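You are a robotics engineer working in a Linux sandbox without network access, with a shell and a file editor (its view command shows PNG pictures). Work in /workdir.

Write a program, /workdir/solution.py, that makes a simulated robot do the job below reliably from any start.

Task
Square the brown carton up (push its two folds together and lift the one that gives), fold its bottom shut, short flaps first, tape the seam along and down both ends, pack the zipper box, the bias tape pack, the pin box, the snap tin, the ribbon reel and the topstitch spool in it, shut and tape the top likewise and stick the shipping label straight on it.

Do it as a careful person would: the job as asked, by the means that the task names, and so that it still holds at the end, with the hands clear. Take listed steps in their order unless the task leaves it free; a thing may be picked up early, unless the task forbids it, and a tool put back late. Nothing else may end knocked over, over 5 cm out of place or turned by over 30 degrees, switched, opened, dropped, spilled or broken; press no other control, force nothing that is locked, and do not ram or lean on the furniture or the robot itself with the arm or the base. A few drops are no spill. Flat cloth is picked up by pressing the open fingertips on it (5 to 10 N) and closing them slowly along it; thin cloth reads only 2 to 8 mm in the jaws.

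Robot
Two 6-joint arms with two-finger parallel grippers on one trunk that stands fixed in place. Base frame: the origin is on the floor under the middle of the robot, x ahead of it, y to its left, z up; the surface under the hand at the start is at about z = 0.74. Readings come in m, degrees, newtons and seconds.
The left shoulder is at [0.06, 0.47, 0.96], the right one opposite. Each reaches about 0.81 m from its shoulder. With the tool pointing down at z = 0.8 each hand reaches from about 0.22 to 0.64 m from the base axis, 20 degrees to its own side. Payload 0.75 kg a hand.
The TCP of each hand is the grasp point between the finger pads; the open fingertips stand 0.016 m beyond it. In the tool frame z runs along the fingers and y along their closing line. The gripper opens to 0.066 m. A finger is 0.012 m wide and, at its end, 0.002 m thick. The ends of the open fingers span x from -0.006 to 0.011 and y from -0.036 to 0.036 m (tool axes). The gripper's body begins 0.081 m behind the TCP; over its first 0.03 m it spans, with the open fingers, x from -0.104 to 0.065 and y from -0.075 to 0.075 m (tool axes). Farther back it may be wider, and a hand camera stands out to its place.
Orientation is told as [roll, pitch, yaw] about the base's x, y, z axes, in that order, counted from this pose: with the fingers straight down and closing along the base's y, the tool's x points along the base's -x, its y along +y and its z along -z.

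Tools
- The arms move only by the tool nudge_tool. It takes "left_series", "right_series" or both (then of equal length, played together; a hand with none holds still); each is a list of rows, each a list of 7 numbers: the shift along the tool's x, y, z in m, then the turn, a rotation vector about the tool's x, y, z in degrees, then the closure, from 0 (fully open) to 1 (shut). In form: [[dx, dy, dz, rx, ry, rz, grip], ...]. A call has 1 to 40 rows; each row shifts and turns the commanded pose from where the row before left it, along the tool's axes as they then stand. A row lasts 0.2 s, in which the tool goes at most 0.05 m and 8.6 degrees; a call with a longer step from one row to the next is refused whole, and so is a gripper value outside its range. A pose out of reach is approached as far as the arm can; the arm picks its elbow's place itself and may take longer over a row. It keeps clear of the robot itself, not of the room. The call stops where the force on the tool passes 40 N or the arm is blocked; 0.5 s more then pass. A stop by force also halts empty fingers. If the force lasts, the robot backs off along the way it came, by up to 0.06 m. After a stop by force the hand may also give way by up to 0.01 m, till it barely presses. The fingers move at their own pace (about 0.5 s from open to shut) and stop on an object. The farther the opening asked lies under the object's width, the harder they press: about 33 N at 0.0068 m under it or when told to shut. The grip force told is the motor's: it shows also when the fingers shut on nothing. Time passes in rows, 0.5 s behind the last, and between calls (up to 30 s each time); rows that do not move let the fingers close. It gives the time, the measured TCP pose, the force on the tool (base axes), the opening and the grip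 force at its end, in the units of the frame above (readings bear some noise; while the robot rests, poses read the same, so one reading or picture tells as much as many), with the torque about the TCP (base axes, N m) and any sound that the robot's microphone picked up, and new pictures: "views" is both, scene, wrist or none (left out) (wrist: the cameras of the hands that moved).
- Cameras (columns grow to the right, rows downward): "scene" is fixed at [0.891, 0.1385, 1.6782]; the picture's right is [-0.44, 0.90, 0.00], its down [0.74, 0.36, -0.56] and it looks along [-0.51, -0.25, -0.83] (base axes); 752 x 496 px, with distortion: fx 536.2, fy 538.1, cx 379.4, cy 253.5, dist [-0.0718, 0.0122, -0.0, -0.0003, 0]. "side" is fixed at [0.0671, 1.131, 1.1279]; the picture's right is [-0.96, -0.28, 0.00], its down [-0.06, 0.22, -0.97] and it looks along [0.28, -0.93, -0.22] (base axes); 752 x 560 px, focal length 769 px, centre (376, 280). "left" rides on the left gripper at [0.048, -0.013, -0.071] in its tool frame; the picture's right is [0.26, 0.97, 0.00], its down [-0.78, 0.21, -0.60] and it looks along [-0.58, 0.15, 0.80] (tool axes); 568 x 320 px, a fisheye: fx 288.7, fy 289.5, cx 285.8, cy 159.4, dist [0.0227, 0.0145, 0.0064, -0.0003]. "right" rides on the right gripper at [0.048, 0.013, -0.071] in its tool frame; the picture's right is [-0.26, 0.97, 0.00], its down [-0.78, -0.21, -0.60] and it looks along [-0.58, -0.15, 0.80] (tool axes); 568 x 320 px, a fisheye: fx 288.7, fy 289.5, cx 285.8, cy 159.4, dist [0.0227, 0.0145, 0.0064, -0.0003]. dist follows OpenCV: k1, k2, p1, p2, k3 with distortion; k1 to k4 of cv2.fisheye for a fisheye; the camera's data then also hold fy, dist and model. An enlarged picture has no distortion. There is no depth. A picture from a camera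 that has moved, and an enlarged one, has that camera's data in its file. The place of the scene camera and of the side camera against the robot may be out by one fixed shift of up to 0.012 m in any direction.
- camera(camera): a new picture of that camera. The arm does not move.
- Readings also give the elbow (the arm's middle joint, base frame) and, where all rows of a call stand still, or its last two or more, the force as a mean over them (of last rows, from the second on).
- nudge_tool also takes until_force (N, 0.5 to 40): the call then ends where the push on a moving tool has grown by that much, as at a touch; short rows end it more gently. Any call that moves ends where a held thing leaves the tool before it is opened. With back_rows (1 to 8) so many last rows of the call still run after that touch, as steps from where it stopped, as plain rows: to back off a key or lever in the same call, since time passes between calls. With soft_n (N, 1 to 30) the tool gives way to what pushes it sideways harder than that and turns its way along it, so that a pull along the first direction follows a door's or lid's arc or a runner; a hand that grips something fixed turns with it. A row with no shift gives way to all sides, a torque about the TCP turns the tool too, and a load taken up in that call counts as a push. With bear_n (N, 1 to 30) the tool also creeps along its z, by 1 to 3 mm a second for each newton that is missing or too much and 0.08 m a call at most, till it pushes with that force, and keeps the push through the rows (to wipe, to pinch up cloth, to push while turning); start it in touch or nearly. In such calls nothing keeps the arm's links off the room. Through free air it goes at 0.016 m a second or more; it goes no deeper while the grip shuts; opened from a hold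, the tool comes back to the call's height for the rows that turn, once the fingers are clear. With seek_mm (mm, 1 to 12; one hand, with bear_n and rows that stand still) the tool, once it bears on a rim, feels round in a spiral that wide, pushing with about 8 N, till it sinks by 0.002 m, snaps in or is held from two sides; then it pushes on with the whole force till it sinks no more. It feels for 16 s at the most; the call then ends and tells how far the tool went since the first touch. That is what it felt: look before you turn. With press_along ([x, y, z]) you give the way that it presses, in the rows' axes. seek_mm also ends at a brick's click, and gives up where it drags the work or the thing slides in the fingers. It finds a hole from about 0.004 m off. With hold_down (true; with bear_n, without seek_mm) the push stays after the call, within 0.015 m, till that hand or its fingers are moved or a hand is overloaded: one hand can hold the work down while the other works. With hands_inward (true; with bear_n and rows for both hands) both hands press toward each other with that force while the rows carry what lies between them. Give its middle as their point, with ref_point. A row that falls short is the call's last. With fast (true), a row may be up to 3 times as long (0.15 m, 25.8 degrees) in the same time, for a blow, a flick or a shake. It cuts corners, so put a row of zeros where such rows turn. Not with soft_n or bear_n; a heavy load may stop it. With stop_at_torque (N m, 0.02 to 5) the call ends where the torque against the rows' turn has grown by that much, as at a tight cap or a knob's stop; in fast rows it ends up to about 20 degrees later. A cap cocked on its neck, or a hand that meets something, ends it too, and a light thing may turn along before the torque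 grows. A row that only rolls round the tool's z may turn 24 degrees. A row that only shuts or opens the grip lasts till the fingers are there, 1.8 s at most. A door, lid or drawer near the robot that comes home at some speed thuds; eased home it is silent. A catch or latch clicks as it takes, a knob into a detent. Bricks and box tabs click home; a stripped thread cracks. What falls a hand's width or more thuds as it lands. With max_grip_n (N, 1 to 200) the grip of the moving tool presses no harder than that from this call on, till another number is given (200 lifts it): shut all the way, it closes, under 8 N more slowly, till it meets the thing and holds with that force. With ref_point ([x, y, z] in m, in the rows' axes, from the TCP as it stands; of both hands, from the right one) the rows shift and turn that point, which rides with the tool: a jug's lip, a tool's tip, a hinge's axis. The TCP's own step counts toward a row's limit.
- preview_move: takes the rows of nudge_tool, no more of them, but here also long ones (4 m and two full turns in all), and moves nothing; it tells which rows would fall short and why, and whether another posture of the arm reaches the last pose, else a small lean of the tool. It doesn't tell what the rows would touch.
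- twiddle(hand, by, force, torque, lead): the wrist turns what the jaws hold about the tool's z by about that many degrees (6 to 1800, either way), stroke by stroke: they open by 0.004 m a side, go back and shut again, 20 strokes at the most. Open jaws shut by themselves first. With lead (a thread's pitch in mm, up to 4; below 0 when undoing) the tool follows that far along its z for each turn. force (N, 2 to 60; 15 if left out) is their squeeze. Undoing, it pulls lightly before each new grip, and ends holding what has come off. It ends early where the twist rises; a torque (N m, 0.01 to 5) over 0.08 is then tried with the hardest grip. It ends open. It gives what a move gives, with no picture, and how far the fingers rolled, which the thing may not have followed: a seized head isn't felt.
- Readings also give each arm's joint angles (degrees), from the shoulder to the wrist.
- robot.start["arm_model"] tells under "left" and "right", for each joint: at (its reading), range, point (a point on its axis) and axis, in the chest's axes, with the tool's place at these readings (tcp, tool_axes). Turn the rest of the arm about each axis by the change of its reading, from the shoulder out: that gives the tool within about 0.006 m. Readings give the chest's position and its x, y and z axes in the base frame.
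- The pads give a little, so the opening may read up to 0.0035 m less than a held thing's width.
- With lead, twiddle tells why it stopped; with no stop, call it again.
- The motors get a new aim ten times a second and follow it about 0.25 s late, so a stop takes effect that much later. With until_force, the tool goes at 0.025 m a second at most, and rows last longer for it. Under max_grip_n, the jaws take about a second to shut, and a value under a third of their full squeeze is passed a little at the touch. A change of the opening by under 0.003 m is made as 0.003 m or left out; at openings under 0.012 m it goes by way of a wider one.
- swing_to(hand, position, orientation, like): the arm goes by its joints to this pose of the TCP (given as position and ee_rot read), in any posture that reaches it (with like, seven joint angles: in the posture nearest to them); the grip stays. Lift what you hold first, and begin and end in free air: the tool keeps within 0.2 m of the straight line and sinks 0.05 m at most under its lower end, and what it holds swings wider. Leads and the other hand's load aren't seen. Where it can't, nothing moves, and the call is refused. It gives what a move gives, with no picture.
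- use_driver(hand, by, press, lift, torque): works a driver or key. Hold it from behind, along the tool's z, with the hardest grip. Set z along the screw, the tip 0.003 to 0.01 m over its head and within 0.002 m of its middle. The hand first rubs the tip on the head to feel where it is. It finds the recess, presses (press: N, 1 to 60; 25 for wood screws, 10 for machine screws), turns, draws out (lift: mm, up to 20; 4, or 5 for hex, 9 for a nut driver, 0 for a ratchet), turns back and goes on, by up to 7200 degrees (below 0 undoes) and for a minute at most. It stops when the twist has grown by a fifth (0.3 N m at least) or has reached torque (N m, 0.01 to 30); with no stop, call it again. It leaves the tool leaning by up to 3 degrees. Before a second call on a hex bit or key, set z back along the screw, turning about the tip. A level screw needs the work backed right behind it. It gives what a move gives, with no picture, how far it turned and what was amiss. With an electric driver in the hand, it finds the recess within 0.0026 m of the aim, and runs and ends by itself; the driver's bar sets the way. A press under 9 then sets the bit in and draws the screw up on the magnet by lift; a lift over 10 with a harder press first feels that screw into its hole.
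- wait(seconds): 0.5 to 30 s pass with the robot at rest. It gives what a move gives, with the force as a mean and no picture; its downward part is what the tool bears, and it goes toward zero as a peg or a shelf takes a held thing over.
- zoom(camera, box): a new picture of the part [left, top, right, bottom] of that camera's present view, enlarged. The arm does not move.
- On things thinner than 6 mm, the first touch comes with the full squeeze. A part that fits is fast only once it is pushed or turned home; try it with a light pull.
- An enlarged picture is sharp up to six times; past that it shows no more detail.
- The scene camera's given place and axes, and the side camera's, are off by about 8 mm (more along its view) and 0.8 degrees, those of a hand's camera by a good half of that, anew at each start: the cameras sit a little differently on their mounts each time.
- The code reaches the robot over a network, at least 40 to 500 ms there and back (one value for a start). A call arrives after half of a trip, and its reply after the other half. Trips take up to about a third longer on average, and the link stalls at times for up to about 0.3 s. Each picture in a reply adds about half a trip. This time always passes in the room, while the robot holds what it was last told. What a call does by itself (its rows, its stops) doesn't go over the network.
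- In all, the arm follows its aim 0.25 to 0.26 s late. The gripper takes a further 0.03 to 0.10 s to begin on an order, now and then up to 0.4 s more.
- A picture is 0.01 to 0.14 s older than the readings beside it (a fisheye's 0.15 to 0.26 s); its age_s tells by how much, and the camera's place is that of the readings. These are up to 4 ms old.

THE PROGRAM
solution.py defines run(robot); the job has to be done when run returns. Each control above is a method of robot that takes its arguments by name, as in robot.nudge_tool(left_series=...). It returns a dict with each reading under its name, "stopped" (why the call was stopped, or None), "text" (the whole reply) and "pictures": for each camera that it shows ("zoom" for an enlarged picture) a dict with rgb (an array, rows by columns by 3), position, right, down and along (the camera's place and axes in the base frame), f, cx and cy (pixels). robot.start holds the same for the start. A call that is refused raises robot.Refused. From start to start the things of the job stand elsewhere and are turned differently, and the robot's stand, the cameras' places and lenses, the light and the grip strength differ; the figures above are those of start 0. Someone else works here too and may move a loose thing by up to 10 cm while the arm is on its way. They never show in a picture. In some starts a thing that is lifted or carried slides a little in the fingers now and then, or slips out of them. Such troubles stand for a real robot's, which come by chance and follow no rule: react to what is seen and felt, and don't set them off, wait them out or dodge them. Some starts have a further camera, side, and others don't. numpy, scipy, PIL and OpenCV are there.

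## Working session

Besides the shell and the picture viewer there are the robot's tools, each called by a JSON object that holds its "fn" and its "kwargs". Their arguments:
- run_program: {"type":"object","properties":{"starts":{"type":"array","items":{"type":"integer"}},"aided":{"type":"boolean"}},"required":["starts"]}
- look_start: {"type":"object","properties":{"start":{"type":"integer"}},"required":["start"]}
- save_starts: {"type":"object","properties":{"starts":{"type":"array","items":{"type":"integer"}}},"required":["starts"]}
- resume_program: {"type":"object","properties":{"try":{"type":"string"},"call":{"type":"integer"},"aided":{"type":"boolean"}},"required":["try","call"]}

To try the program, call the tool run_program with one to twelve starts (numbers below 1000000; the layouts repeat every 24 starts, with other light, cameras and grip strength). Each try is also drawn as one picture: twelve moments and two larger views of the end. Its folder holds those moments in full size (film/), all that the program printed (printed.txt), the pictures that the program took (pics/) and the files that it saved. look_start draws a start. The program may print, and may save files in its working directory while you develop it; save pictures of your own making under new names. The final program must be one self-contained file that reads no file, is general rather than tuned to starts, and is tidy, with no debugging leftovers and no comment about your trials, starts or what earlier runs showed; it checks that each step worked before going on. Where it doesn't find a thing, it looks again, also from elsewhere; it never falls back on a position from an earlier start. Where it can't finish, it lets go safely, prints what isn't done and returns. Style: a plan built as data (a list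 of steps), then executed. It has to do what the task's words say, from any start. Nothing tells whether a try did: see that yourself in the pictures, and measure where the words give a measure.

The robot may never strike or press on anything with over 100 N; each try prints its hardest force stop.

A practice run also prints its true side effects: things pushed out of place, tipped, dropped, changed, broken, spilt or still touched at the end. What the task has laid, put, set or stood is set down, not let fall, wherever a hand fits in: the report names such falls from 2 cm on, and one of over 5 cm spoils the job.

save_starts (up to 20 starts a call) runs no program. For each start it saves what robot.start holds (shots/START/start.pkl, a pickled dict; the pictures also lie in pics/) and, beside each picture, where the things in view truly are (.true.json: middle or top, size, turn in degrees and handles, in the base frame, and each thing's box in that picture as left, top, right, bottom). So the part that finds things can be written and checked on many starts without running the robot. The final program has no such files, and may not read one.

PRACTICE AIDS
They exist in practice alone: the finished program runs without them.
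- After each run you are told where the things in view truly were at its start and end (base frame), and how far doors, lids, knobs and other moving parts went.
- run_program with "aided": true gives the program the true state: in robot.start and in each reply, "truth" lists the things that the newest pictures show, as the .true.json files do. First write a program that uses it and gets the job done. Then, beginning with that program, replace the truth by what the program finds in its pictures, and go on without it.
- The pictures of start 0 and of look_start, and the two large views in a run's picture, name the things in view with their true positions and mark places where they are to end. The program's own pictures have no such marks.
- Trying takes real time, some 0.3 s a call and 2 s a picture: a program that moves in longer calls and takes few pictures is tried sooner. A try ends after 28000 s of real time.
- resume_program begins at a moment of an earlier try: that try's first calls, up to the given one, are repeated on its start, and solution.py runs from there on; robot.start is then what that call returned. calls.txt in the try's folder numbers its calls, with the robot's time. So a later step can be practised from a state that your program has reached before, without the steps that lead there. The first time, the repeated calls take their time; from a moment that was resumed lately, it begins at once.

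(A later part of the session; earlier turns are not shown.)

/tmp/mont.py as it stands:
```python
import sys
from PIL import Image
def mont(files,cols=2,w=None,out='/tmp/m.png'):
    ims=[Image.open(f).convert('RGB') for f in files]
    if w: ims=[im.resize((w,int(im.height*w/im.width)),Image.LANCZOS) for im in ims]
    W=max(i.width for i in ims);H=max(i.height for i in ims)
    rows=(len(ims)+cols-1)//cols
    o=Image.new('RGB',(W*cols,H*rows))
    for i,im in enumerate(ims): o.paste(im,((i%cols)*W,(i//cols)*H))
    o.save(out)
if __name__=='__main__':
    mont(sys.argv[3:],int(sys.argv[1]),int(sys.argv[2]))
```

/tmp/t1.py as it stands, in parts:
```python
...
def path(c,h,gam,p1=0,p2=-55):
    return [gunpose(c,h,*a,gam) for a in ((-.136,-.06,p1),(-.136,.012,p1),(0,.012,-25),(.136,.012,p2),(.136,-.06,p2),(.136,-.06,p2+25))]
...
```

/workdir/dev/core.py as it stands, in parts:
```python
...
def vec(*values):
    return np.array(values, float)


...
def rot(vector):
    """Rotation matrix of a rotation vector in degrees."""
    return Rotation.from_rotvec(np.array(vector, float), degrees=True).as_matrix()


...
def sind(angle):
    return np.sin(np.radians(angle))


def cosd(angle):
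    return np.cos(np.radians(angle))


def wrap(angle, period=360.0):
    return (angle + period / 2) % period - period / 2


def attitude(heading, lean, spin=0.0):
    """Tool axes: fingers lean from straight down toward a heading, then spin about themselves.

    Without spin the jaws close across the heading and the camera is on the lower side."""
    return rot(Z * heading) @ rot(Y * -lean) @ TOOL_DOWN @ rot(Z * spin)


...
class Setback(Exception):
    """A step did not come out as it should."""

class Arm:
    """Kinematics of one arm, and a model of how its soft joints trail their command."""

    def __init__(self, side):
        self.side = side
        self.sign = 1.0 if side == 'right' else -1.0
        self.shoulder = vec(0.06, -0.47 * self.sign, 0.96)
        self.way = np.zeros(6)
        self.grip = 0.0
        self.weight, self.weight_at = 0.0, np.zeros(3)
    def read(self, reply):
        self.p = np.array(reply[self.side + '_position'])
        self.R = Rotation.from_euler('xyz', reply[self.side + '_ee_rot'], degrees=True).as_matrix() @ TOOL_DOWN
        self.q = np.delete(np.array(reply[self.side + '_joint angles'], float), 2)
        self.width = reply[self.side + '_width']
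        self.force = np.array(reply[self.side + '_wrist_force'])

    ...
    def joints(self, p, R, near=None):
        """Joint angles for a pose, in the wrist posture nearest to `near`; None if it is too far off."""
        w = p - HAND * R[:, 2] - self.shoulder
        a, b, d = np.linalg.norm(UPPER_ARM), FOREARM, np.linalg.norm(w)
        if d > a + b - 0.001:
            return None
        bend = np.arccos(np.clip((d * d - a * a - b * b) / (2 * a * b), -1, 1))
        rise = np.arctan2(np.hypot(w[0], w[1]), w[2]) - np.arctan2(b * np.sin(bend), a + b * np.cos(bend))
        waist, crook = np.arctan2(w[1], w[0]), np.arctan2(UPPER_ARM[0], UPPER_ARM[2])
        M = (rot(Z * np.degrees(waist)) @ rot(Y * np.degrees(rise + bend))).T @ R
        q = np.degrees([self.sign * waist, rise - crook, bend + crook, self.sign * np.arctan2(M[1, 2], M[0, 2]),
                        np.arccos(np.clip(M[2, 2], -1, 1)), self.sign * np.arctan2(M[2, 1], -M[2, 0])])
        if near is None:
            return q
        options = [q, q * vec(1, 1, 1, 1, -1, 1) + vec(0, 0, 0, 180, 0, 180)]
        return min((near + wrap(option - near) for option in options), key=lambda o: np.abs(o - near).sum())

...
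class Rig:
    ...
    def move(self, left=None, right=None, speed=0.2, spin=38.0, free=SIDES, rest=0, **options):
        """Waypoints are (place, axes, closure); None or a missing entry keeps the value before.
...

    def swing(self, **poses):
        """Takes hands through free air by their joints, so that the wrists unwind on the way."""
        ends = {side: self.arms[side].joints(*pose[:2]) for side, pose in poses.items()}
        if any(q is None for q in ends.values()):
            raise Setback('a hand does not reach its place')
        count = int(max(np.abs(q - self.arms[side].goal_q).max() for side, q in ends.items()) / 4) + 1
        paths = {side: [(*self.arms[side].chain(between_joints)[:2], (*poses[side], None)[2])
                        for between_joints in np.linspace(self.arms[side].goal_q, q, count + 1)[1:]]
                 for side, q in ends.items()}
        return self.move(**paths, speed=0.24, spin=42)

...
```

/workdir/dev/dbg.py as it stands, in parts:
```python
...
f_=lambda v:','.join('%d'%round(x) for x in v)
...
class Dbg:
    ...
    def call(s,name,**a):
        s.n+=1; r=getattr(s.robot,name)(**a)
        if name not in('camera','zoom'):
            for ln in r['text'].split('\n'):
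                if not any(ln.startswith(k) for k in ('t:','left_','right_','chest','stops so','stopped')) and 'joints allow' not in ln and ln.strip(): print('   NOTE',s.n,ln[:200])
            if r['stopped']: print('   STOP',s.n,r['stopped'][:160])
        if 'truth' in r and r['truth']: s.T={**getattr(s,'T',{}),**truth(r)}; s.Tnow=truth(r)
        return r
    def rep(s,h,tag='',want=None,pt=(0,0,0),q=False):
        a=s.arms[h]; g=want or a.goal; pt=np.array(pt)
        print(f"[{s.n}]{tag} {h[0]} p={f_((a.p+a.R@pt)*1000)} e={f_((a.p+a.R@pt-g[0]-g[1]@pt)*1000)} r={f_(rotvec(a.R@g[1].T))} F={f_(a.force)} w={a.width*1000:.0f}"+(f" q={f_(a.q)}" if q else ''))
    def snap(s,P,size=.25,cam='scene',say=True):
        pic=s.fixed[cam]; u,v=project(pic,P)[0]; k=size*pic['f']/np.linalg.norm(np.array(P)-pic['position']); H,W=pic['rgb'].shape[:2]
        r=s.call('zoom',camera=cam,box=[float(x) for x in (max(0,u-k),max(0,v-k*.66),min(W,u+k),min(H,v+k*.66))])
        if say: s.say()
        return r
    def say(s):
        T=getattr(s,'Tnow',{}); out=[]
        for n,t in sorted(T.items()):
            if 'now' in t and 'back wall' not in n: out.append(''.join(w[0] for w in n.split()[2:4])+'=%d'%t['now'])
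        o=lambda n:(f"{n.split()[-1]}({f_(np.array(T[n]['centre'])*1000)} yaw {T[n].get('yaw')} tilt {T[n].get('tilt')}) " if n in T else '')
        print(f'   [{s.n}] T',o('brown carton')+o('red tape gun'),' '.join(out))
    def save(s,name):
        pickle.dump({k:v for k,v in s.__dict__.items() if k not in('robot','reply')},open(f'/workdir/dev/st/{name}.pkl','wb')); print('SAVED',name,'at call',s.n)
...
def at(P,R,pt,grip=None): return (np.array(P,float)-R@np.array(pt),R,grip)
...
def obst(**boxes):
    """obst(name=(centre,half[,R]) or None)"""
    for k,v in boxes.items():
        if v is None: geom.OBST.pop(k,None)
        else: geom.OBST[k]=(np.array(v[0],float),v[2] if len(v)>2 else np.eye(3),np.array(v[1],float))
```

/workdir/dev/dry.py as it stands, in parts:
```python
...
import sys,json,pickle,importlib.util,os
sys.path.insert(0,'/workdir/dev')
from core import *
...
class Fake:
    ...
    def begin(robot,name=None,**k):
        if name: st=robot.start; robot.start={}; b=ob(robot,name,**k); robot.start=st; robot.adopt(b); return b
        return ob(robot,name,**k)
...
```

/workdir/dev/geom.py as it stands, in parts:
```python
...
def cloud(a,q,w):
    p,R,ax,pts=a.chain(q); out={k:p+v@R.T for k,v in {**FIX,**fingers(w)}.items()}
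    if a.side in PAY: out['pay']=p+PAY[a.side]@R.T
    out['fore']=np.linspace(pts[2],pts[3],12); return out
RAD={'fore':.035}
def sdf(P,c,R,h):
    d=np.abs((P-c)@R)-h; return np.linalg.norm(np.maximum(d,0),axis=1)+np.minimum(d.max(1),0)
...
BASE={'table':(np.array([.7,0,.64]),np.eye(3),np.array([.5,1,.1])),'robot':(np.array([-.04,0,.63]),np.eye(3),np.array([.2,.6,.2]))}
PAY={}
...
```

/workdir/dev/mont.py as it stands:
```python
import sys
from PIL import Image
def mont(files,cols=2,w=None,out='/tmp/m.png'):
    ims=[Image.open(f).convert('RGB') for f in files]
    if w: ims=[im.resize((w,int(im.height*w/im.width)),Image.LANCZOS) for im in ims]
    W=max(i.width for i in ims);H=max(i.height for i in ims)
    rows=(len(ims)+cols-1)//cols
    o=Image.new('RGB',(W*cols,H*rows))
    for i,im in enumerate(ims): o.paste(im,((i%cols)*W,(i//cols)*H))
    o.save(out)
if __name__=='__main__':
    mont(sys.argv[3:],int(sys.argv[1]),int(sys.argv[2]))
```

```bash
cd /workdir; cat > solution.py <<'E'
import sys
sys.path.insert(0,'/workdir/dev')
from dbg import *
tip=vec(0,0,.016); H=45
GRIP=vec(-.05,-.017,-.005); ROLLER=vec(.141,-.05,0); NOSE=vec(.153,-.05,-.029); GT=np.diag([1.,-1,-1]); UP=rot(Z*-90)@rot(Y*90)
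def gpose(P,G,pt,grip=None): return (P+G@(GRIP-pt),G@GT,grip)
def run(robot):
    b=begin(robot,'leg2'); L,Rr=b.left,b.right; Rr.weight=.6
    geom.PAY['right']=(geom.GUN-GRIP)@GT
    C=rot(Z*-37); c=vec(.453,-.136,.934); b.ro=vec(.203,.03,-.005)
    def ro(x,z,phi=-10): return at(c+C@vec(x,0,z),C@rot(Y*phi)@UP@b.Gt.T,b.ro)
    RL=attitude(-90,50,0)
    b.move(right=[ro(-.108,-.065,-45),ro(-.16,-.06,-35),ro(-.18,.1,-10)],speed=.08,free=())
    b.move(left=[at(c+C@vec(-.02,.07,.05),RL,tip,1),(vec(.42,.25,1.05),RL)],speed=.1)
    g=vec(.506,-.496,.769); gy=10; G0=rot(Z*gy)
    beta=-8; p0=g+G0@GRIP; p1=Rr.shoulder+rot(Z*beta)@X*.47
    def nose_down(P,G,dz=0): return (vec(P[0],P[1],.74+dz+(G@(GRIP-NOSE))[2]),G@GT)
    Gu=rot(Z*(180+beta))@rot(Y*90)
    obst(tube=(c-Z*.1,(.124,.089,.1),C))
    b.move(right=[(vec(.42,-.25,1.19),),(p1*vec(1,1,0)+Z*1.1,Gu@GT),nose_down(p1,Gu,.02)],speed=.15,free=())
    b.move(right=[nose_down(p1,rot(Z*(180+beta))@rot(Y*p),.002) for p in np.linspace(90,3,12)],speed=.15,spin=35,free=()); b.rep('right','down',q=True)
    Rr.weight=0
    b.move(right=[nose_down(p0+(p1-p0)*s-Y*.05*np.sin(np.pi*s),rot(Z*(gy+s*(180+beta-gy)))@rot(Y*min(3,12*s))) for s in np.linspace(1,0,13)[1:]],speed=.15,free=())
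    b.move(right=(None,None,0),rest=3); geom.PAY.clear(); b.move(right=(p0+Z*.12,)); b.snap(vec(.48,-.3,.8),.4)
    b.save('gunback')
    # ---- flip
    t=b.T['brown carton']; yaw=t['yaw']; o=np.array(t['centre'])*vec(1,1,0)+rot(Z*yaw)@vec(0,.087,0)
    if t['centre'][2]<.8: yaw=-35; o=vec(.46,-.135,0)
    def body(o,yaw,th,dz=0):
        return vec(o[0],o[1],.74+dz+.0945*abs(cosd(th))+.089*abs(sind(th))),rot(Z*yaw)@rot(X*-th)
    def hold(o,yaw,th,p,R,g,dz=0):
        m,B=body(o,yaw,th,dz); return (m+B@p,B@R,g)
    m,B=body(o,yaw,0); obst(tube=(m,(.124,.089,.0945),B))
    RA=attitude(yaw+90,25,0); A=lambda z:at(m+B@vec(.02,-.07,.0945+z),RA,tip,1)
    PL=attitude(0,60,0); lp=lambda x:vec(x,-.087,-.0495)
    b.swing(right=(A(.05)[0]-B@Y*.12,RA,1),left=hold(o,yaw,0,lp(-.22)+Z*.15,PL,.55))
    b.move(right=A(.05),left=hold(o,yaw,0,lp(-.17)+Z*.02,PL,.55))
    b.move(right=A(-.03),speed=.06,free=()); b.rep('right','anchor',None,tip)
    b.move(left=hold(o,yaw,0,lp(-.15),PL,.55),speed=.08); b.rep('left','before',q=True); b.call('camera',camera='left')
    b.move(left=hold(o,yaw,0,lp(-.107),PL,.55),speed=.05,free=()); b.rep('left','in'); b.move(left=(None,None,1),rest=3,free=()); b.rep('left','pinch'); b.snap(m,.25)
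    b.move(right=[A(.04),(A(.06)[0]-B@Y*.15,RA)])
    obst(tube=None)
    o2=Rr.shoulder+rot(Z*H)@vec(.485,-.021,0); y2=H-90
    b.move(left=[hold(o+(o2-o)*k,yaw+(y2-yaw)*k,90*k,lp(-.11),PL,1,.004*min(1,8*k,8-8*k)) for k in np.linspace(0,1,13)[1:]],speed=.1,spin=25,free=(),rest=2); b.rep('left','lying',q=True); b.snap(m,.25)
    b.move(left=(None,None,.6),rest=2,free=()); b.move(left=hold(o2,y2,90,lp(-.19),PL,.6),speed=.08); b.snap(m,.25)
    b.save('lying')
    m,B=body(o2,y2,90); obst(tube=(m,(.124,.089,.0945),B))
    PR=attitude(0,0,0); rp=lambda z:vec(-.021,-.087,z)
    PR=rot(X*180)@attitude(180,0,0)
    b.swing(right=hold(o2,y2,90,rp(-.16)+Y*-.03,PR,.3),left=(vec(.35,.22,1.0),attitude(-58,40,0),1))
    b.move(right=[hold(o2,y2,90,rp(-.13),PR,.3)]); b.call('camera',camera='right'); obst(tube=None)
    b.move(right=[hold(o2,y2,90,rp(-.075),PR,.3)],speed=.08); b.move(right=(None,None,1),rest=3,free=()); b.rep('right','pinch',q=True)
    b.move(right=[hold(o2,y2,th,rp(-.075),PR,1,.004) for th in np.linspace(90,172,12)[1:]],speed=.1,spin=25,free=(),rest=2); b.rep('right','up',q=True); b.snap(m,.25)
    p=hold(o2,y2,180,rp(-.075),PR,.5); R=Rr.goal[1]
    b.move(right=(p[0],R,1),speed=.05,free=()); b.move(right=(None,None,.5),rest=2,free=()); b.move(right=(p[0]-R[:,2]*.06,R),speed=.08); b.snap(m,.25)
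    b.save('upright')
E
python3 dev/dry.py 23 v
```

```text
   DRY: fast joints right [ 57. -15. 113.  21. -12. -29.] [ 52. -17. 117.  -5. -12.  -3.]
   DRY: fast joints right [ 52. -17. 117.  -5. -12.  -3.] [ 46. -19. 119. -28. -14.  20.]
   near [21] r.pay/table=3@22/23
[145]down r p=525,-535,777 e=0,0,0 r=0,0,0 F=1,1,1 w=20 q=-8,37,92,0,48,0
   near [23] r.pay/table=-3@23/24
   near [24] r.pay/table=-3@0/4
   near [37] l.cube/robot=-5@2/4 l.rail/robot=-3@3/4 l.body/robot=0@3/4
   near [38] r.tip/tube=-25@6/7 r.finger/tube=-7@6/7
[153]anchor r p=436,-204,899 e=0,0,0 r=0,0,0 F=1,1,1 w=20
   near [39] l.rail/robot=-7@1/2 l.cube/robot=13@0/2 l.body/robot=-4@1/2
[154]before l p=287,-120,785 e=0,0,0 r=0,0,0 F=0,0,0 w=30 q=80,54,79,-94,38,122
   near [40] l.rail/robot=0@0/5 l.body/robot=2@1/5 l.tip/tube=-23@4/5 l.finger/tube=-17@4/5 l.d405/tube=13@4/5
[156]in l p=322,-145,785 e=0,0,0 r=0,0,0 F=0,0,0 w=30
   near [40] l.d405/tube=13@0/4 l.body/robot=13@0/4 l.tip/tube=-12@0/4 l.finger/tube=-9@0/4
[157]pinch l p=322,-145,785 e=0,0,0 r=0,0,0 F=0,0,0 w=20
   near [41] r.tip/tube=-21@0/7 r.finger/tube=-2@0/7Traceback (most recent call last):
  File "/workdir/dev/dry.py", line 61, in <module>
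    os.chdir('/tmp'); sp=importlib.util.spec_from_file_location('sol','/workdir/solution.py'); m=importlib.util.module_from_spec(sp); sp.loader.exec_module(m); m.run(f); print('dry ok, t=%.0f'%f.t)
                                                                                                                                                                ~~~~~^^^
  File "/workdir/solution.py", line 44, in run
    b.move(left=[hold(o+(o2-o)*k,yaw+(y2-yaw)*k,90*k,lp(-.11),PL,1,.004*min(1,8*k,8-8*k)) for k in np.linspace(0,1,13)[1:]],speed=.1,spin=25,free=(),rest=2); b.rep('left','lying',q=True); b.snap(m,.25)
    ~~~~~~^^^^^^^^^^^^^^^^^^^^^^^^^^^^^^^^^^^^^^^^^^^^^^^^^^^^^^^^^^^^^^^^^^^^^^^^^^^^^^^^^^^^^^^^^^^^^^^^^^^^^^^^^^^^^^^^^^^^^^^^^^^^^^^^^^^^^^^^^^^^^^^^^^
  File "/workdir/dev/core.py", line 179, in move
    self.add_rows(rows, {side: self.arms[side].command(*between(starts[side], ends[side], step / count))
                               ~~~~~~~~~~~~~~~~~~~~~~~^^^^^^^^^^^^^^^^^^^^^^^^^^^^^^^^^^^^^^^^^^^^^^^^^^
  File "/workdir/dev/core.py", line 128, in command
    raise Setback(f'the {self.side} arm does not reach {np.round(p, 3)}, joints {q}')
core.Setback: the left arm does not reach [ 0.295 -0.145  0.887], joints [  73.179   40.749   86.662 -134.039   18.839  183.078]
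```

```bash
cd /workdir; cat > /tmp/s.py <<'E'
import sys; sys.path.insert(0,'/workdir/dev')
from dbg import *
a=Arm('left')
def hold(o,yaw,th,p,R):
    m=vec(o[0],o[1],.74+.0945*abs(cosd(th))+.089*abs(sind(th))); B=rot(Z*yaw)@rot(X*th); return m+B@p,B@R
def show(name,P):
    for br in (0,1):
        q=a.joints(*P[0])
        if q is None: print(name,'far'); return
        if br: q=wrap(q*vec(1,1,1,1,-1,1)+vec(0,0,0,180,0,180))
        Q=[];cl=[]
        for p in P:
            q=a.joints(*p,q)
            if q is None: print(name,'far at',len(Q)); return
            Q.append(q); cl.append([min(geom.sdf(P_,*geom.BASE[k]).min()-geom.RAD.get(n,0) for n,P_ in geom.cloud(a,q,.01).items()) for k in('table','robot')])
        Q=np.array(Q); print(name,br,' | '.join(f_(Q[i]) for i in (0,len(Q)//2,-1)),'min|q5| %d'%abs(Q[:,4]).min(),'clr',f_(np.min(cl,0)*1000))
o=vec(.425,-.135,0)
show('first',[hold(o,-45,t,vec(-.11,.087,-.0495),attitude(0,60,0)) for t in np.linspace(0,90,19)])
for ln in (45,55):
  for sp in (0,180):
    show(f'second {ln} {sp}',[hold(o,-45,t,vec(-.06,.087,-.075),rot(X*180)@attitude(0,ln,sp)) for t in np.linspace(90,180,19)])
E
python3 /tmp/s.py
```

```text
first 0 57,43,104,-159,28,167 | 65,33,101,-111,42,86 | 74,44,92,-114,69,51 min|q5| 27 clr 19,46
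first 1 57,43,104,21,-28,-13 | 65,33,101,69,-42,-94 | 74,44,92,66,-69,-129 min|q5| 27 clr 19,46
second 45 0 0 39,48,84,119,62,-49 | 54,32,78,61,26,-17 | 73,46,58,-32,39,46 min|q5| 23 clr 101,110
second 45 0 1 39,48,84,-61,-62,131 | 54,32,78,-119,-26,163 | 73,46,58,-212,-39,226 min|q5| 23 clr 101,110
second 45 180 0 39,48,84,119,62,131 | 54,32,78,61,26,163 | 73,46,58,-32,39,226 min|q5| 23 clr 101,82
second 45 180 1 39,48,84,-61,-62,-49 | 54,32,78,-119,-26,-17 | 73,46,58,-212,-39,46 min|q5| 23 clr 101,82
second 55 0 0 43,45,91,133,56,-59 | 57,30,85,91,13,-46 | 74,44,68,-56,29,70 min|q5| 7 clr 101,100
second 55 0 1 43,45,91,-47,-56,121 | 57,30,85,-89,-13,134 | 74,44,68,-236,-29,250 min|q5| 7 clr 101,100
second 55 180 0 43,45,91,133,56,121 | 57,30,85,91,13,134 | 74,44,68,-56,29,250 min|q5| 7 clr 101,62
second 55 180 1 43,45,91,-47,-56,-59 | 57,30,85,-89,-13,-46 | 74,44,68,-236,-29,70 min|q5| 7 clr 101,62
```

```bash
cd /workdir; python3 - <<'E'
s=open('dev/core.py').read()
s=s.replace('''    def swing(self, **poses):
        """Takes hands through free air by their joints, so that the wrists unwind on the way."""
        ends = {side: self.arms[side].joints(*pose[:2]) for side, pose in poses.items()}
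        if any(q is None for q in ends.values()):
            raise Setback('a hand does not reach its place')
''','''    def swing(self, flipped=(), **poses):
        """Takes hands through free air by their joints; `flipped` names those that end with the wrist bent back."""
        ends = {side: self.arms[side].joints(*pose[:2]) for side, pose in poses.items()}
        if any(q is None for q in ends.values()):
            raise Setback('a hand does not reach its place')
        ends = {side: wrap(other_wrist(q)) if side in flipped else q for side, q in ends.items()}
''')
s=s.replace("options = [q, q * vec(1, 1, 1, 1, -1, 1) + vec(0, 0, 0, 180, 0, 180)]","options = [q, other_wrist(q)]")
s=s.replace('''class Arm:
''','''def other_wrist(q):
    return q * vec(1, 1, 1, 1, -1, 1) + vec(0, 0, 0, 180, 0, 180)


class Arm:
''')
open('dev/core.py','w').write(s)
s=open('solution.py').read()
s=s[:s.index('    def body(')]+'''    def body(o,yaw,th,dz=0):
        return vec(o[0],o[1],.74+dz+.0945*abs(cosd(th))+.089*abs(sind(th))),rot(Z*yaw)@rot(X*th)
    def hold(o,yaw,th,p,R,g,dz=0):
        m,B=body(o,yaw,th,dz); return (m+B@p,B@R,g)
    m,B=body(o,yaw,0); obst(tube=(m,(.124,.089,.0945),B))
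    RA=attitude(yaw+90,25,0); A=lambda z:at(m+B@vec(.02,.04,.0945+z),RA,tip,1)
    PL=attitude(0,60,0); lp=lambda x:vec(x,.087,-.0495)
    b.swing(['left'],right=(A(.07)[0]-B@Y*.12,RA,1),left=hold(o,yaw,0,lp(-.2)+Z*.15,PL,.55))
    b.move(right=A(.05),left=hold(o,yaw,0,lp(-.17)+Z*.02,PL,.55))
    b.move(right=A(-.03),speed=.06,free=()); b.rep('right','anchor',None,tip)
    b.move(left=hold(o,yaw,0,lp(-.15),PL,.55),speed=.08); b.rep('left','before',q=True); b.call('camera',camera='left')
    b.move(left=hold(o,yaw,0,lp(-.107),PL,.55),speed=.05,free=()); b.rep('left','in'); b.move(left=(None,None,1),rest=3,free=()); b.rep('left','pinch'); b.snap(m,.25,'side')
    b.move(right=[A(.06),(A(.08)[0]-B@Y*.2,RA)])
    obst(tube=None)
    o2=vec(.425,-.135,0); y2=H-90
    b.move(left=[hold(o+(o2-o)*k,yaw+(y2-yaw)*k,90*k,lp(-.11),PL,1,.004*min(1,8*k,8-8*k)) for k in np.linspace(0,1,13)[1:]],speed=.1,spin=25,free=(),rest=2); b.rep('left','lying',q=True); b.snap(m,.25)
    b.move(left=(None,None,.6),rest=2,free=()); b.move(left=hold(o2,y2,90,lp(-.17),PL,.6),speed=.08); b.snap(m,.25)
    b.save('lying')
    m,B=body(o2,y2,90); obst(tube=(m,(.124,.089,.0945),B))
    PR=rot(X*180)@attitude(0,45,0); rp=lambda d:vec(-.07-d,.087,-.075-d)
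    b.move(left=(L.p+vec(-.04,.1,.06),))
    p=hold(o2,y2,90,rp(.09),PR,.4); b.swing(left=(p[0]+Z*.04,p[1],.4))
    b.move(left=[hold(o2,y2,90,rp(.04),PR,.4)]); b.call('camera',camera='left'); obst(tube=None)
    b.move(left=[hold(o2,y2,90,rp(0),PR,.4)],speed=.08); b.move(left=(None,None,1),rest=3,free=()); b.rep('left','pinch',q=True)
    b.move(left=[hold(o2,y2,th,rp(0),PR,1,.004*(th<179)) for th in np.linspace(90,180,12)[1:]],speed=.1,spin=25,free=(),rest=2); b.rep('left','up',q=True); b.snap(m,.25)
    b.move(left=(None,None,.6),rest=2,free=()); b.move(left=hold(o2,y2,180,rp(.06),PR,.6),speed=.08); b.snap(m,.25)
    b.save('upright')
'''
open('solution.py','w').write(s)
E
python3 dev/dry.py 23
```

```text
   DRY: fast joints right [ 57. -15. 113.  21. -12. -29.] [ 52. -17. 117.  -5. -12.  -3.]
   DRY: fast joints right [ 52. -17. 117.  -5. -12.  -3.] [ 46. -19. 119. -28. -14.  20.]
   near [21] r.pay/table=3@22/23
   near [23] r.pay/table=-3@23/24
   near [24] r.pay/table=-3@0/4
   near [38] r.tip/tube=-35@6/7 r.finger/tube=-17@6/7 r.cube/tube=13@6/7
   near [40] l.tip/tube=-23@4/5 l.finger/tube=-17@4/5 l.d405/tube=13@4/5
   near [40] l.d405/tube=13@0/4 l.tip/tube=-13@0/4 l.finger/tube=-9@1/4
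   near [41] r.tip/tube=-33@0/10 r.finger/tube=-15@0/10
dry ok, t=82
```

{"fn": "resume_program", "kwargs": {"try": "054_start23", "call": 141, "aided": true}}

```text
start 23: the program ran to its end; ended at 393 s after 34 calls; force stops 0; side effects: none; picture: runs/055_start23/film.png
truly, at the start (base frame, m): brown carton middle [0.477, -0.055, 0.742], turned -90.0 degrees; zipper box middle [0.337, 0.163, 0.754], turned -59.0 degrees; brown carton inside top [0.432, -0.055, 0.828], turned -90.0 degrees; bias tape pack middle [0.474, 0.132, 0.751], turned 70.0 degrees; pin box middle [0.558, 0.334, 0.752], turned 9.0 degrees; snap tin middle [0.445, 0.342, 0.755], turned 91.0 degrees; ribbon reel middle [0.467, 0.267, 0.754], turned 104.0 degrees; topstitch spool middle [0.377, 0.316, 0.768], turned 40.0 degrees; shipping label middle [0.672, 0.21, 0.815], turned -90.0 degrees; brown carton left bottom flap middle [0.387, -0.02, 0.749], turned to 0.0 degrees (shut 90.0, open 0.0); brown carton front bottom flap middle [0.383, -0.055, 0.742], turned to 0.0 degrees (shut 90.0, open 0.0); brown carton back bottom flap middle [0.383, -0.225, 0.752], turned to 0.0 degrees (shut 90.0, open 0.0); brown carton left wall middle [0.477, -0.02, 0.749], turned to 2.0 degrees (shut 90.0, open 0.0); brown carton right bottom flap middle [0.387, -0.26, 0.745], turned to -0.0 degrees (shut 90.0, open 0.0); brown carton back wall middle [0.477, -0.225, 0.752], turned to 178.0 degrees (shut 90.0, open 0.0); brown carton right wall middle [0.477, -0.26, 0.745], turned to 2.0 degrees (shut 90.0, open 0.0)
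truly, at the end (base frame, m): brown carton middle [0.43, -0.227, 0.876], turned -44.0 degrees; zipper box middle [0.337, 0.163, 0.754], turned -59.0 degrees; brown carton inside top [0.49, -0.164, 0.921], turned -44.0 degrees; bias tape pack middle [0.472, 0.162, 0.751], turned 80.0 degrees; pin box middle [0.558, 0.334, 0.752], turned 9.0 degrees; snap tin middle [0.445, 0.342, 0.755], turned 91.0 degrees; ribbon reel middle [0.467, 0.267, 0.754], turned 104.0 degrees; topstitch spool middle [0.377, 0.316, 0.768], turned 40.0 degrees; shipping label middle [0.672, 0.21, 0.815], turned -90.0 degrees; brown carton front bottom flap middle [0.46, -0.196, 0.927], turned to 90.3 degrees (shut 90.0, open 0.0); brown carton left wall middle [0.404, -0.082, 0.876], turned to 87.7 degrees (shut 90.0, open 0.0); brown carton left bottom flap middle [0.434, -0.113, 0.92], turned to 94.7 degrees (shut 90.0, open 0.0); brown carton right bottom flap middle [0.551, -0.22, 0.919], turned to 96.2 degrees (shut 90.0, open 0.0); brown carton left top flap middle [0.405, -0.083, 0.787], turned to 1.4 degrees (shut 90.0, open 0.0); brown carton back bottom flap middle [0.525, -0.137, 0.927], turned to 90.4 degrees (shut 90.0, open 0.0); brown carton front top flap middle [0.43, -0.228, 0.783], turned to -0.9 degrees (shut 90.0, open 0.0)
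truly, parts that move: brown carton left bottom flap turns from 90 (shut) to 0 (open) degrees: 0 at the start, 0 to 94.7 on the way, 94.7 at the end; brown carton front bottom flap turns from 90 (shut) to 0 (open) degrees: 0 at the start, 0 to 90.4 on the way, 90.3 at the end; brown carton back bottom flap turns from 90 (shut) to 0 (open) degrees: 0 at the start, 0 to 90.4 on the way, 90.4 at the end; brown carton left wall turns from 90 (shut) to 0 (open) degrees: 2 at the start, 2 to 87.7 on the way, 87.7 at the end; brown carton right bottom flap turns from 90 (shut) to 0 (open) degrees: -0 at the start, -0 to 96.2 on the way, 96.2 at the end; brown carton back wall turns from 90 (shut) to 0 (open) degrees: 178 at the start, 92.3 to 178 on the way, 92.3 at the end; brown carton right wall turns from 90 (shut) to 0 (open) degrees: 2 at the start, 2 to 87.7 on the way, 87.7 at the end; brown carton right top flap turns from 90 (shut) to 0 (open) degrees: -0 at the start, -0 to -0 on the way, -0 at the end
   NOTE 142 heard: snap
[145]down r p=528,-538,779 e=2,-3,2 r=0,0,0 F=-4,1,-1 w=22 q=-8,37,92,0,48,0
   [149] T carton(410,-206,876 yaw -35.0 tilt 90) gun(511,-496,769 yaw 13.0 tilt 0)  fb=90 ft=0 lw=87 rb=96 rt=0 rw=87
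SAVED gunback at call 149
[153]anchor r p=505,-103,936 e=6,10,37 r=3,-3,0 F=2,2,30 w=0
[154]before l p=387,23,784 e=0,0,0 r=0,0,0 F=-1,2,1 w=30 q=62,42,108,43,-35,-24
[156]in l p=409,-2,771 e=-14,0,-14 r=2,1,-2 F=-15,12,1 w=30
[157]pinch l p=411,-1,771 e=-12,1,-14 r=2,2,-1 F=-14,12,2 w=0
   [158] T carton(423,-204,876 yaw -36.0 tilt 90)  bb=90 fb=90 lb=94 lt=2 lw=87 rb=96
[160]lying l p=381,-24,918 e=-1,-1,2 r=0,0,0 F=-1,1,2 w=0 q=74,44,92,66,-69,-129
   [161] T carton(415,-210,876 yaw -41.0 tilt 90)  bb=90 fb=90 lb=94 lt=1 lw=87 rb=96
   [164] T carton(415,-210,876 yaw -41.0 tilt 90)  bb=90 fb=90 lb=94 lt=1 lw=87 rb=96
SAVED lying at call 164
[170]pinch l p=429,-36,915 e=1,-1,1 r=0,0,0 F=-2,2,1 w=0 q=40,47,86,120,62,-51
[171]up l p=314,-148,909 e=0,-1,0 r=0,0,0 F=-1,5,0 w=0 q=74,44,62,-34,38,50
   [172] T carton(430,-227,876 yaw -44.0 tilt 90)  bb=90 fb=90 ft=0 lb=94 lt=1 lw=87 rb=96
   [175] T carton(430,-227,876 yaw -44.0 tilt 90)  bb=90 fb=90 ft=0 lb=94 lt=1 lw=87 rb=96
SAVED upright at call 175
```

```bash
cd /workdir; ls runs/055_start23/pics; python3 dev/mont.py 2 700 runs/055_start23/pics/*left.png runs/055_start23/pics/*158*.png runs/055_start23/pics/*149*.png  runs/055_start23/pics/*161*.png
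```

```text
194_zoom.json
194_zoom.png
201_left.json
201_left.png
204_zoom.json
204_zoom.png
208_zoom.json
208_zoom.png
211_zoom.json
211_zoom.png
215_left.json
215_left.png
220_zoom.json
220_zoom.png
223_zoom.json
223_zoom.pngTraceback (most recent call last):
  File "/workdir/dev/mont.py", line 12, in <module>
    mont(sys.argv[3:],int(sys.argv[1]),int(sys.argv[2]))
    ~~~~^^^^^^^^^^^^^^^^^^^^^^^^^^^^^^^^^^^^^^^^^^^^^^^^
  File "/workdir/dev/mont.py", line 4, in mont
    ims=[Image.open(f).convert('RGB') for f in files]
         ~~~~~~~~~~^^^
    fp = builtins.open(filename, "rb")
FileNotFoundError: [Errno 2] No such file or directory: 'runs/055_start23/pics/*158*.png'
```

View /tmp/m.png

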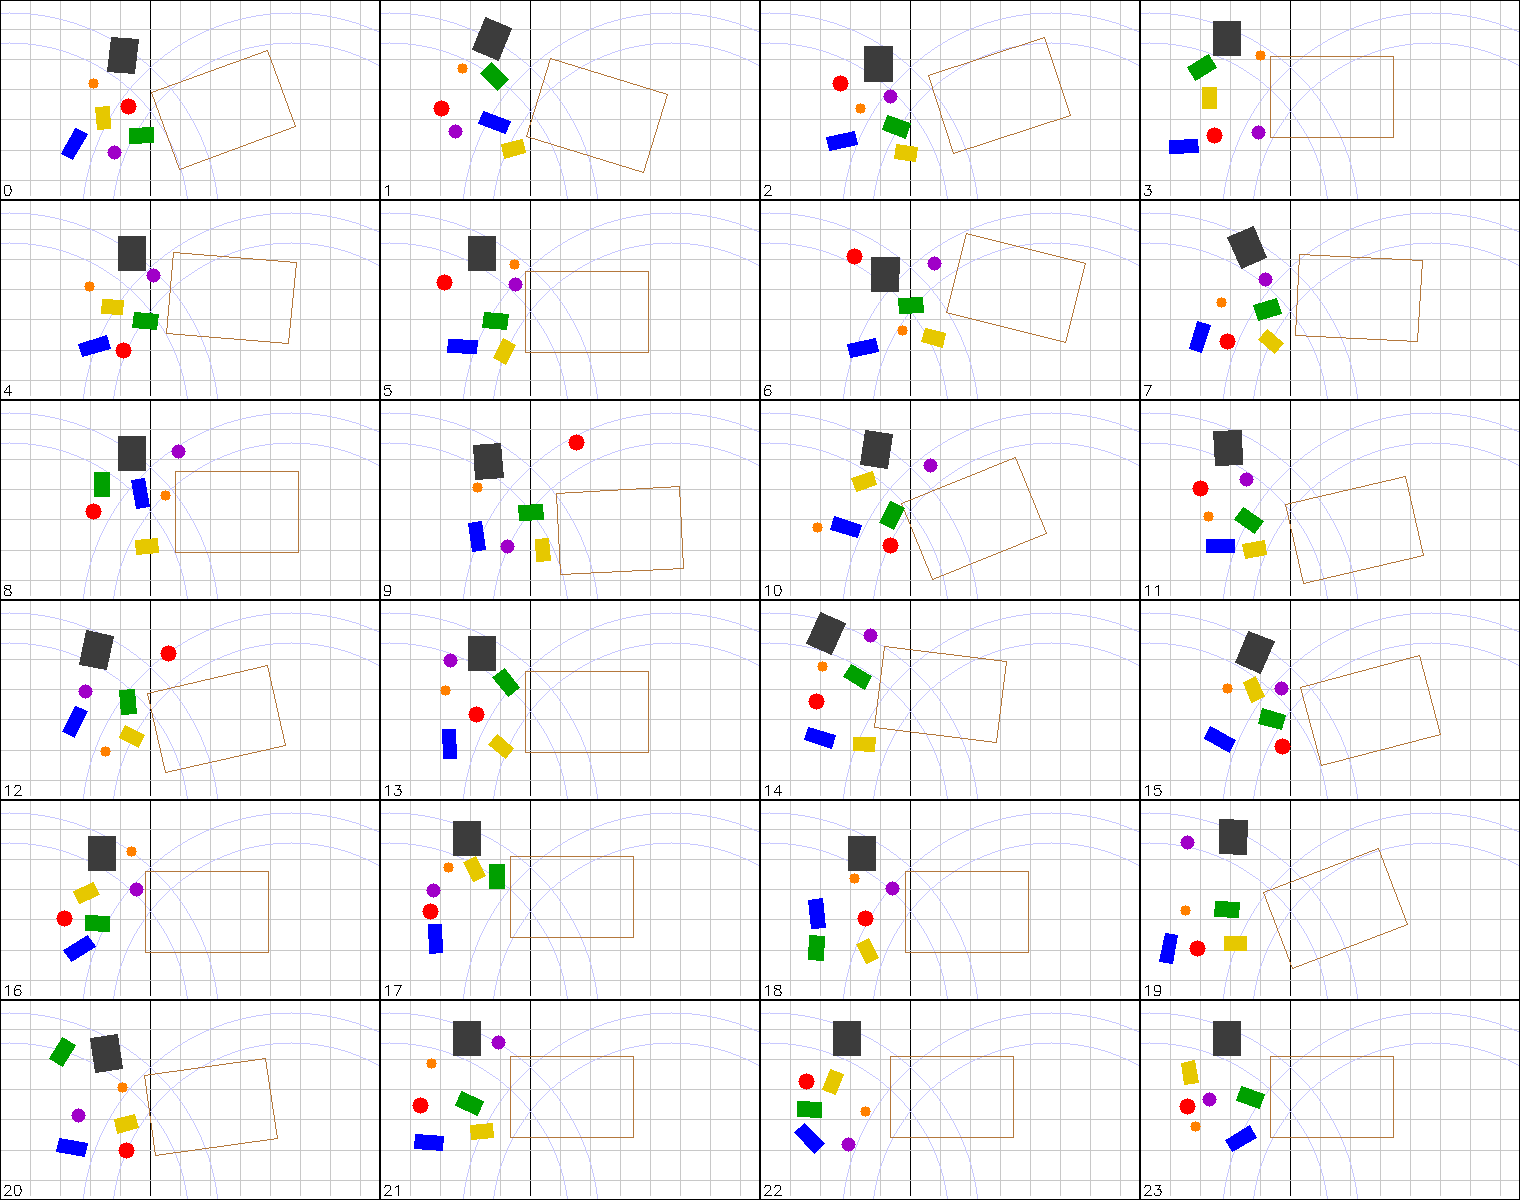

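```bash
cd /workdir/runs/055_start23/pics; python3 /workdir/dev/mont.py 2 600 194_zoom.png 201_left.png 204_zoom.png 208_zoom.png
```

```text
(no output)
```

View /tmp/m.png

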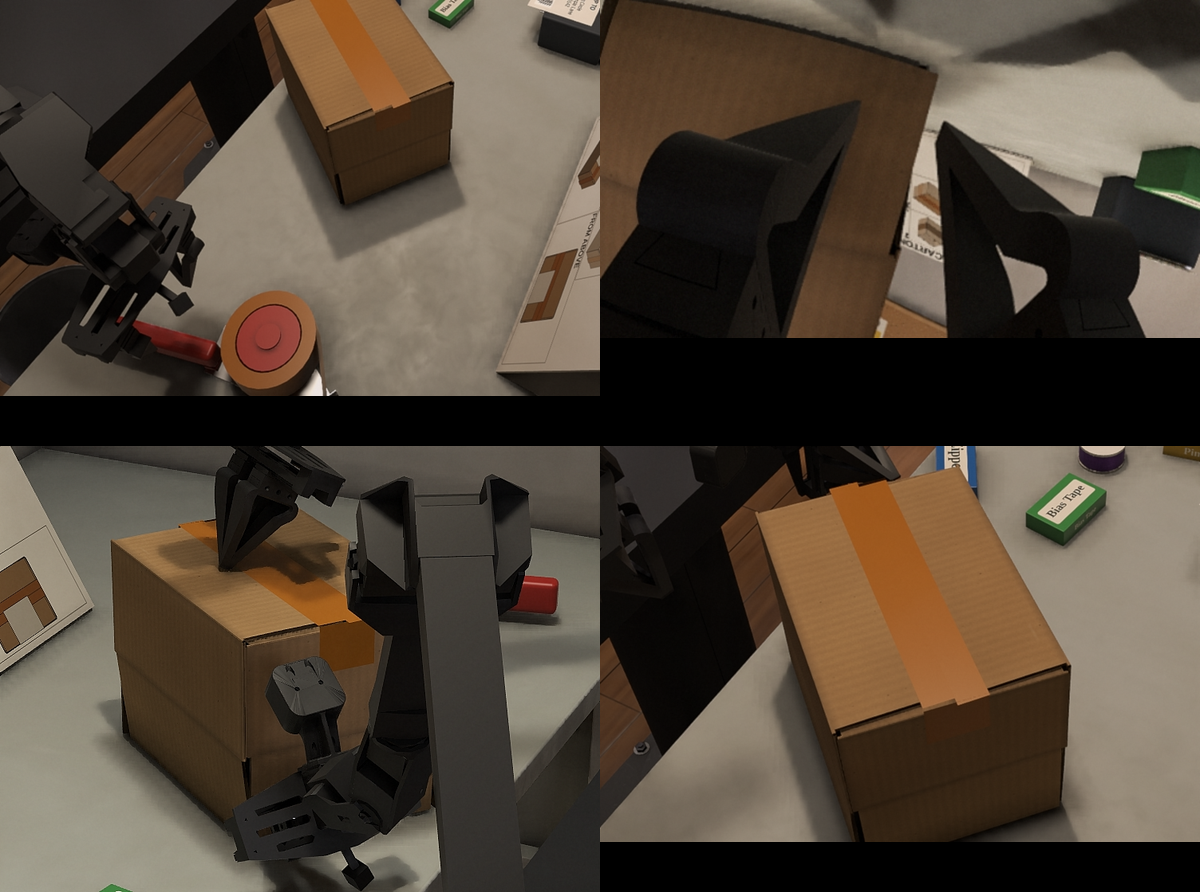

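```bash
cd /workdir; cp solution.py dev/x_gunback.py; python3 - <<'E'
s=open('solution.py').read()
i=s.index("    b=begin(robot,'leg2')"); j=s.index("    # ---- flip")
s=s[:i]+"    b=begin(robot,'gunback'); L,Rr=b.left,b.right; print(b.T['bias tape pack']['centre'])\n"+s[j:]
s=s.replace("lp=lambda x:vec(x,.087,-.0495)","lp=lambda x:vec(x,.09,-.0495)").replace("PL,.55)","PL,.25)").replace("A(-.03)","A(-.02)")
s=s.replace("""    b.move(left=hold(o,yaw,0,lp(-.107),PL,.25),speed=.05,free=()); b.rep('left','in');""","""    for x in (-.125,-.112,-.1):
        b.move(left=hold(o,yaw,0,lp(x),PL,.25),speed=.05,free=()); b.rep('left','in'); b.call('camera',camera='left'); b.say()
    b.rep('left','in');""")
s=s.replace("    b.move(right=[A(.06)","    if L.width<.002: return\n    b.move(right=[A(.06)")
open('solution.py','w').write(s)
E
python3 dev/dry.py 23
```

```text
[0.472, 0.162, 0.751]
   near [21] r.tip/tube=-25@5/6 r.finger/tube=-7@5/6
   near [24] l.tip/tube=-16@2/3 l.finger/tube=0@2/3
   near [24] l.tip/tube=-25@1/2 l.finger/tube=-13@1/2
   near [24] l.d405/tube=6@1/2 l.tip/tube=-30@1/2 l.finger/tube=-24@1/2
   near [25] l.d405/tube=6@0/4 l.tip/tube=-10@0/4 l.finger/tube=-13@0/4
   near [27] r.tip/tube=-19@0/9 r.finger/tube=-1@0/9
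dry ok, t=55
```

{"fn": "resume_program", "kwargs": {"try": "055_start23", "call": 149, "aided": true}}

```text
start 23: the program ran to its end; ended at 358 s after 14 calls; force stops 0; side effects: parcel left top is still touched; parcel back bottom is still touched; picture: runs/056_start23/film.png
truly, at the start (base frame, m): brown carton middle [0.477, -0.055, 0.742], turned -90.0 degrees; zipper box middle [0.337, 0.163, 0.754], turned -59.0 degrees; brown carton inside top [0.432, -0.055, 0.828], turned -90.0 degrees; bias tape pack middle [0.474, 0.132, 0.751], turned 70.0 degrees; pin box middle [0.558, 0.334, 0.752], turned 9.0 degrees; snap tin middle [0.445, 0.342, 0.755], turned 91.0 degrees; ribbon reel middle [0.467, 0.267, 0.754], turned 104.0 degrees; topstitch spool middle [0.377, 0.316, 0.768], turned 40.0 degrees; shipping label middle [0.672, 0.21, 0.815], turned -90.0 degrees; brown carton left bottom flap middle [0.387, -0.02, 0.749], turned to 0.0 degrees (shut 90.0, open 0.0); brown carton front bottom flap middle [0.383, -0.055, 0.742], turned to 0.0 degrees (shut 90.0, open 0.0); brown carton back bottom flap middle [0.383, -0.225, 0.752], turned to 0.0 degrees (shut 90.0, open 0.0); brown carton left wall middle [0.477, -0.02, 0.749], turned to 2.0 degrees (shut 90.0, open 0.0); brown carton right bottom flap middle [0.387, -0.26, 0.745], turned to -0.0 degrees (shut 90.0, open 0.0); brown carton back wall middle [0.477, -0.225, 0.752], turned to 178.0 degrees (shut 90.0, open 0.0); brown carton right wall middle [0.477, -0.26, 0.745], turned to 2.0 degrees (shut 90.0, open 0.0)
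truly, at the end (base frame, m): brown carton middle [0.425, -0.21, 0.876], turned -37.0 degrees; zipper box middle [0.337, 0.163, 0.754], turned -59.0 degrees; brown carton inside top [0.477, -0.141, 0.921], turned -37.0 degrees; bias tape pack middle [0.472, 0.162, 0.751], turned 80.0 degrees; pin box middle [0.558, 0.334, 0.752], turned 9.0 degrees; snap tin middle [0.445, 0.342, 0.755], turned 91.0 degrees; ribbon reel middle [0.467, 0.267, 0.754], turned 104.0 degrees; topstitch spool middle [0.377, 0.316, 0.768], turned 40.0 degrees; shipping label middle [0.672, 0.21, 0.815], turned -90.0 degrees; brown carton back bottom flap middle [0.509, -0.11, 0.927], turned to 90.4 degrees (shut 90.0, open 0.0); brown carton left top flap middle [0.384, -0.071, 0.786], turned to 2.3 degrees (shut 90.0, open 0.0); brown carton right bottom flap middle [0.544, -0.189, 0.918], turned to 96.2 degrees (shut 90.0, open 0.0); brown carton front bottom flap middle [0.451, -0.176, 0.927], turned to 90.3 degrees (shut 90.0, open 0.0); brown carton back wall middle [0.535, -0.076, 0.876], turned to 92.3 degrees (shut 90.0, open 0.0); brown carton left bottom flap middle [0.416, -0.097, 0.92], turned to 94.7 degrees (shut 90.0, open 0.0); brown carton left wall middle [0.383, -0.069, 0.876], turned to 87.7 degrees (shut 90.0, open 0.0)
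truly, parts that move: brown carton left bottom flap turns from 90 (shut) to 0 (open) degrees: 0 at the start, 0 to 94.7 on the way, 94.7 at the end; brown carton front bottom flap turns from 90 (shut) to 0 (open) degrees: 0 at the start, 0 to 90.4 on the way, 90.3 at the end; brown carton back bottom flap turns from 90 (shut) to 0 (open) degrees: 0 at the start, 0 to 90.4 on the way, 90.4 at the end; brown carton left wall turns from 90 (shut) to 0 (open) degrees: 2 at the start, 2 to 87.7 on the way, 87.7 at the end; brown carton right bottom flap turns from 90 (shut) to 0 (open) degrees: -0 at the start, -0 to 96.2 on the way, 96.2 at the end; brown carton back wall turns from 90 (shut) to 0 (open) degrees: 178 at the start, 92.3 to 178 on the way, 92.3 at the end; brown carton right wall turns from 90 (shut) to 0 (open) degrees: 2 at the start, 2 to 87.7 on the way, 87.7 at the end; brown carton right top flap turns from 90 (shut) to 0 (open) degrees: -0 at the start, -0 to -0 on the way, -0 at the end
[0.472, 0.162, 0.751]
[153]anchor r p=504,-105,936 e=5,8,27 r=2,-2,0 F=2,2,22 w=0
[154]before l p=388,24,784 e=0,0,0 r=0,0,0 F=-2,2,2 w=50 q=62,42,108,43,-35,-23
[156]in l p=403,12,777 e=-6,1,-8 r=1,1,-1 F=-8,8,2 w=50
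   [157] T carton(415,-198,876 yaw -36.0 tilt 90)  bb=90 fb=90 lb=94 lt=2 lw=87 rb=96
[158]in l p=408,3,773 e=-11,0,-12 r=2,1,-1 F=-12,11,1 w=50
   [159] T carton(420,-204,876 yaw -36.0 tilt 90)  bb=90 fb=90 lb=94 lt=2 lw=87 rb=96
[160]in l p=415,-3,770 e=-15,0,-16 r=2,1,-2 F=-15,14,2 w=50
   [161] T carton(425,-210,876 yaw -37.0 tilt 90)  bb=90 fb=90 lb=94 lt=2 lw=87 rb=96
[161]in l p=415,-3,770 e=-15,0,-16 r=2,1,-2 F=-15,14,2 w=50
[162]pinch l p=418,-2,769 e=-11,2,-16 r=2,2,-1 F=-14,13,1 w=0
   [163] T carton(425,-210,876 yaw -37.0 tilt 90)  bb=90 fb=90 lb=94 lt=2 lw=87 rb=96
```

```bash
cd /workdir/runs/056_start23/pics; ls *.png; python3 /workdir/dev/mont.py 2 600 $(ls *.png | tail -4); cat ../../036_start23/printed.txt | cut -c1-150 | head -30
```

```text
195_zoom.png
202_left.png
204_left.png
206_left.png
208_left.png
210_zoom.png
[63]90 l p=440,-7,937 e=5,1,7 r=-1,-1,1 F=-2,5,3 w=0
[63] r p=438,-147,938 e=3,-1,8 r=1,-1,-1 F=-5,-6,6 w=0
   [64] T carton(347,-77,876 yaw -87.0 tilt 90)  bb=0 fb=0 lb=79 lw=87 rb=82 rw=87
[65]-10 l p=436,60,980 e=1,0,0 r=0,0,0 F=3,-3,0 w=0
[65] r p=436,-213,980 e=1,1,0 r=0,0,0 F=5,1,-1 w=0
   [66] T carton(344,-77,876 yaw -87.0 tilt 90)  bb=0 fb=0 lb=40 lw=87 rb=41 rt=0 rw=87
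[67]130 l p=435,-2,902 e=0,-4,8 r=-1,-1,1 F=-4,3,4 w=0
[67] r p=439,-152,905 e=4,5,12 r=1,-1,-1 F=-4,-2,6 w=0
   [68] T carton(348,-76,876 yaw -87.0 tilt 90)  bb=0 fb=0 lb=119 lw=87 rb=120 rw=87
[69]-10 l p=435,59,979 e=0,-1,-1 r=0,0,0 F=4,-3,-1 w=0
[69] r p=436,-213,980 e=1,1,0 r=0,0,0 F=4,1,-1 w=0
   [70] T carton(346,-77,876 yaw -87.0 tilt 90)  bb=0 fb=0 lb=62 lw=87 rb=63 rt=0 rw=87
SAVED short at call 70
[71]150 l p=437,12,892 e=2,-4,12 r=-1,-1,0 F=-4,3,8 w=0
[71] r p=441,-165,895 e=6,5,15 r=1,-2,-2 F=-2,-2,9 w=0
   [72] T carton(348,-77,876 yaw -86.0 tilt 90)  lb=136 lt=1 lw=87 rb=141 rt=0 rw=87
[73]-10 l p=434,60,979 e=-1,0,0 r=0,0,0 F=4,-3,0 w=0
[73] r p=436,-215,980 e=1,0,1 r=0,0,0 F=4,1,-1 w=0
   [74] T carton(345,-77,876 yaw -87.0 tilt 90)  bb=1 fb=0 lb=72 lw=87 rb=86 rt=0 rw=87
   [76] T carton(345,-77,876 yaw -87.0 tilt 90)  bb=1 fb=0 lb=72 lw=87 rb=86 rt=0 rw=87
SAVED short2 at call 76
```

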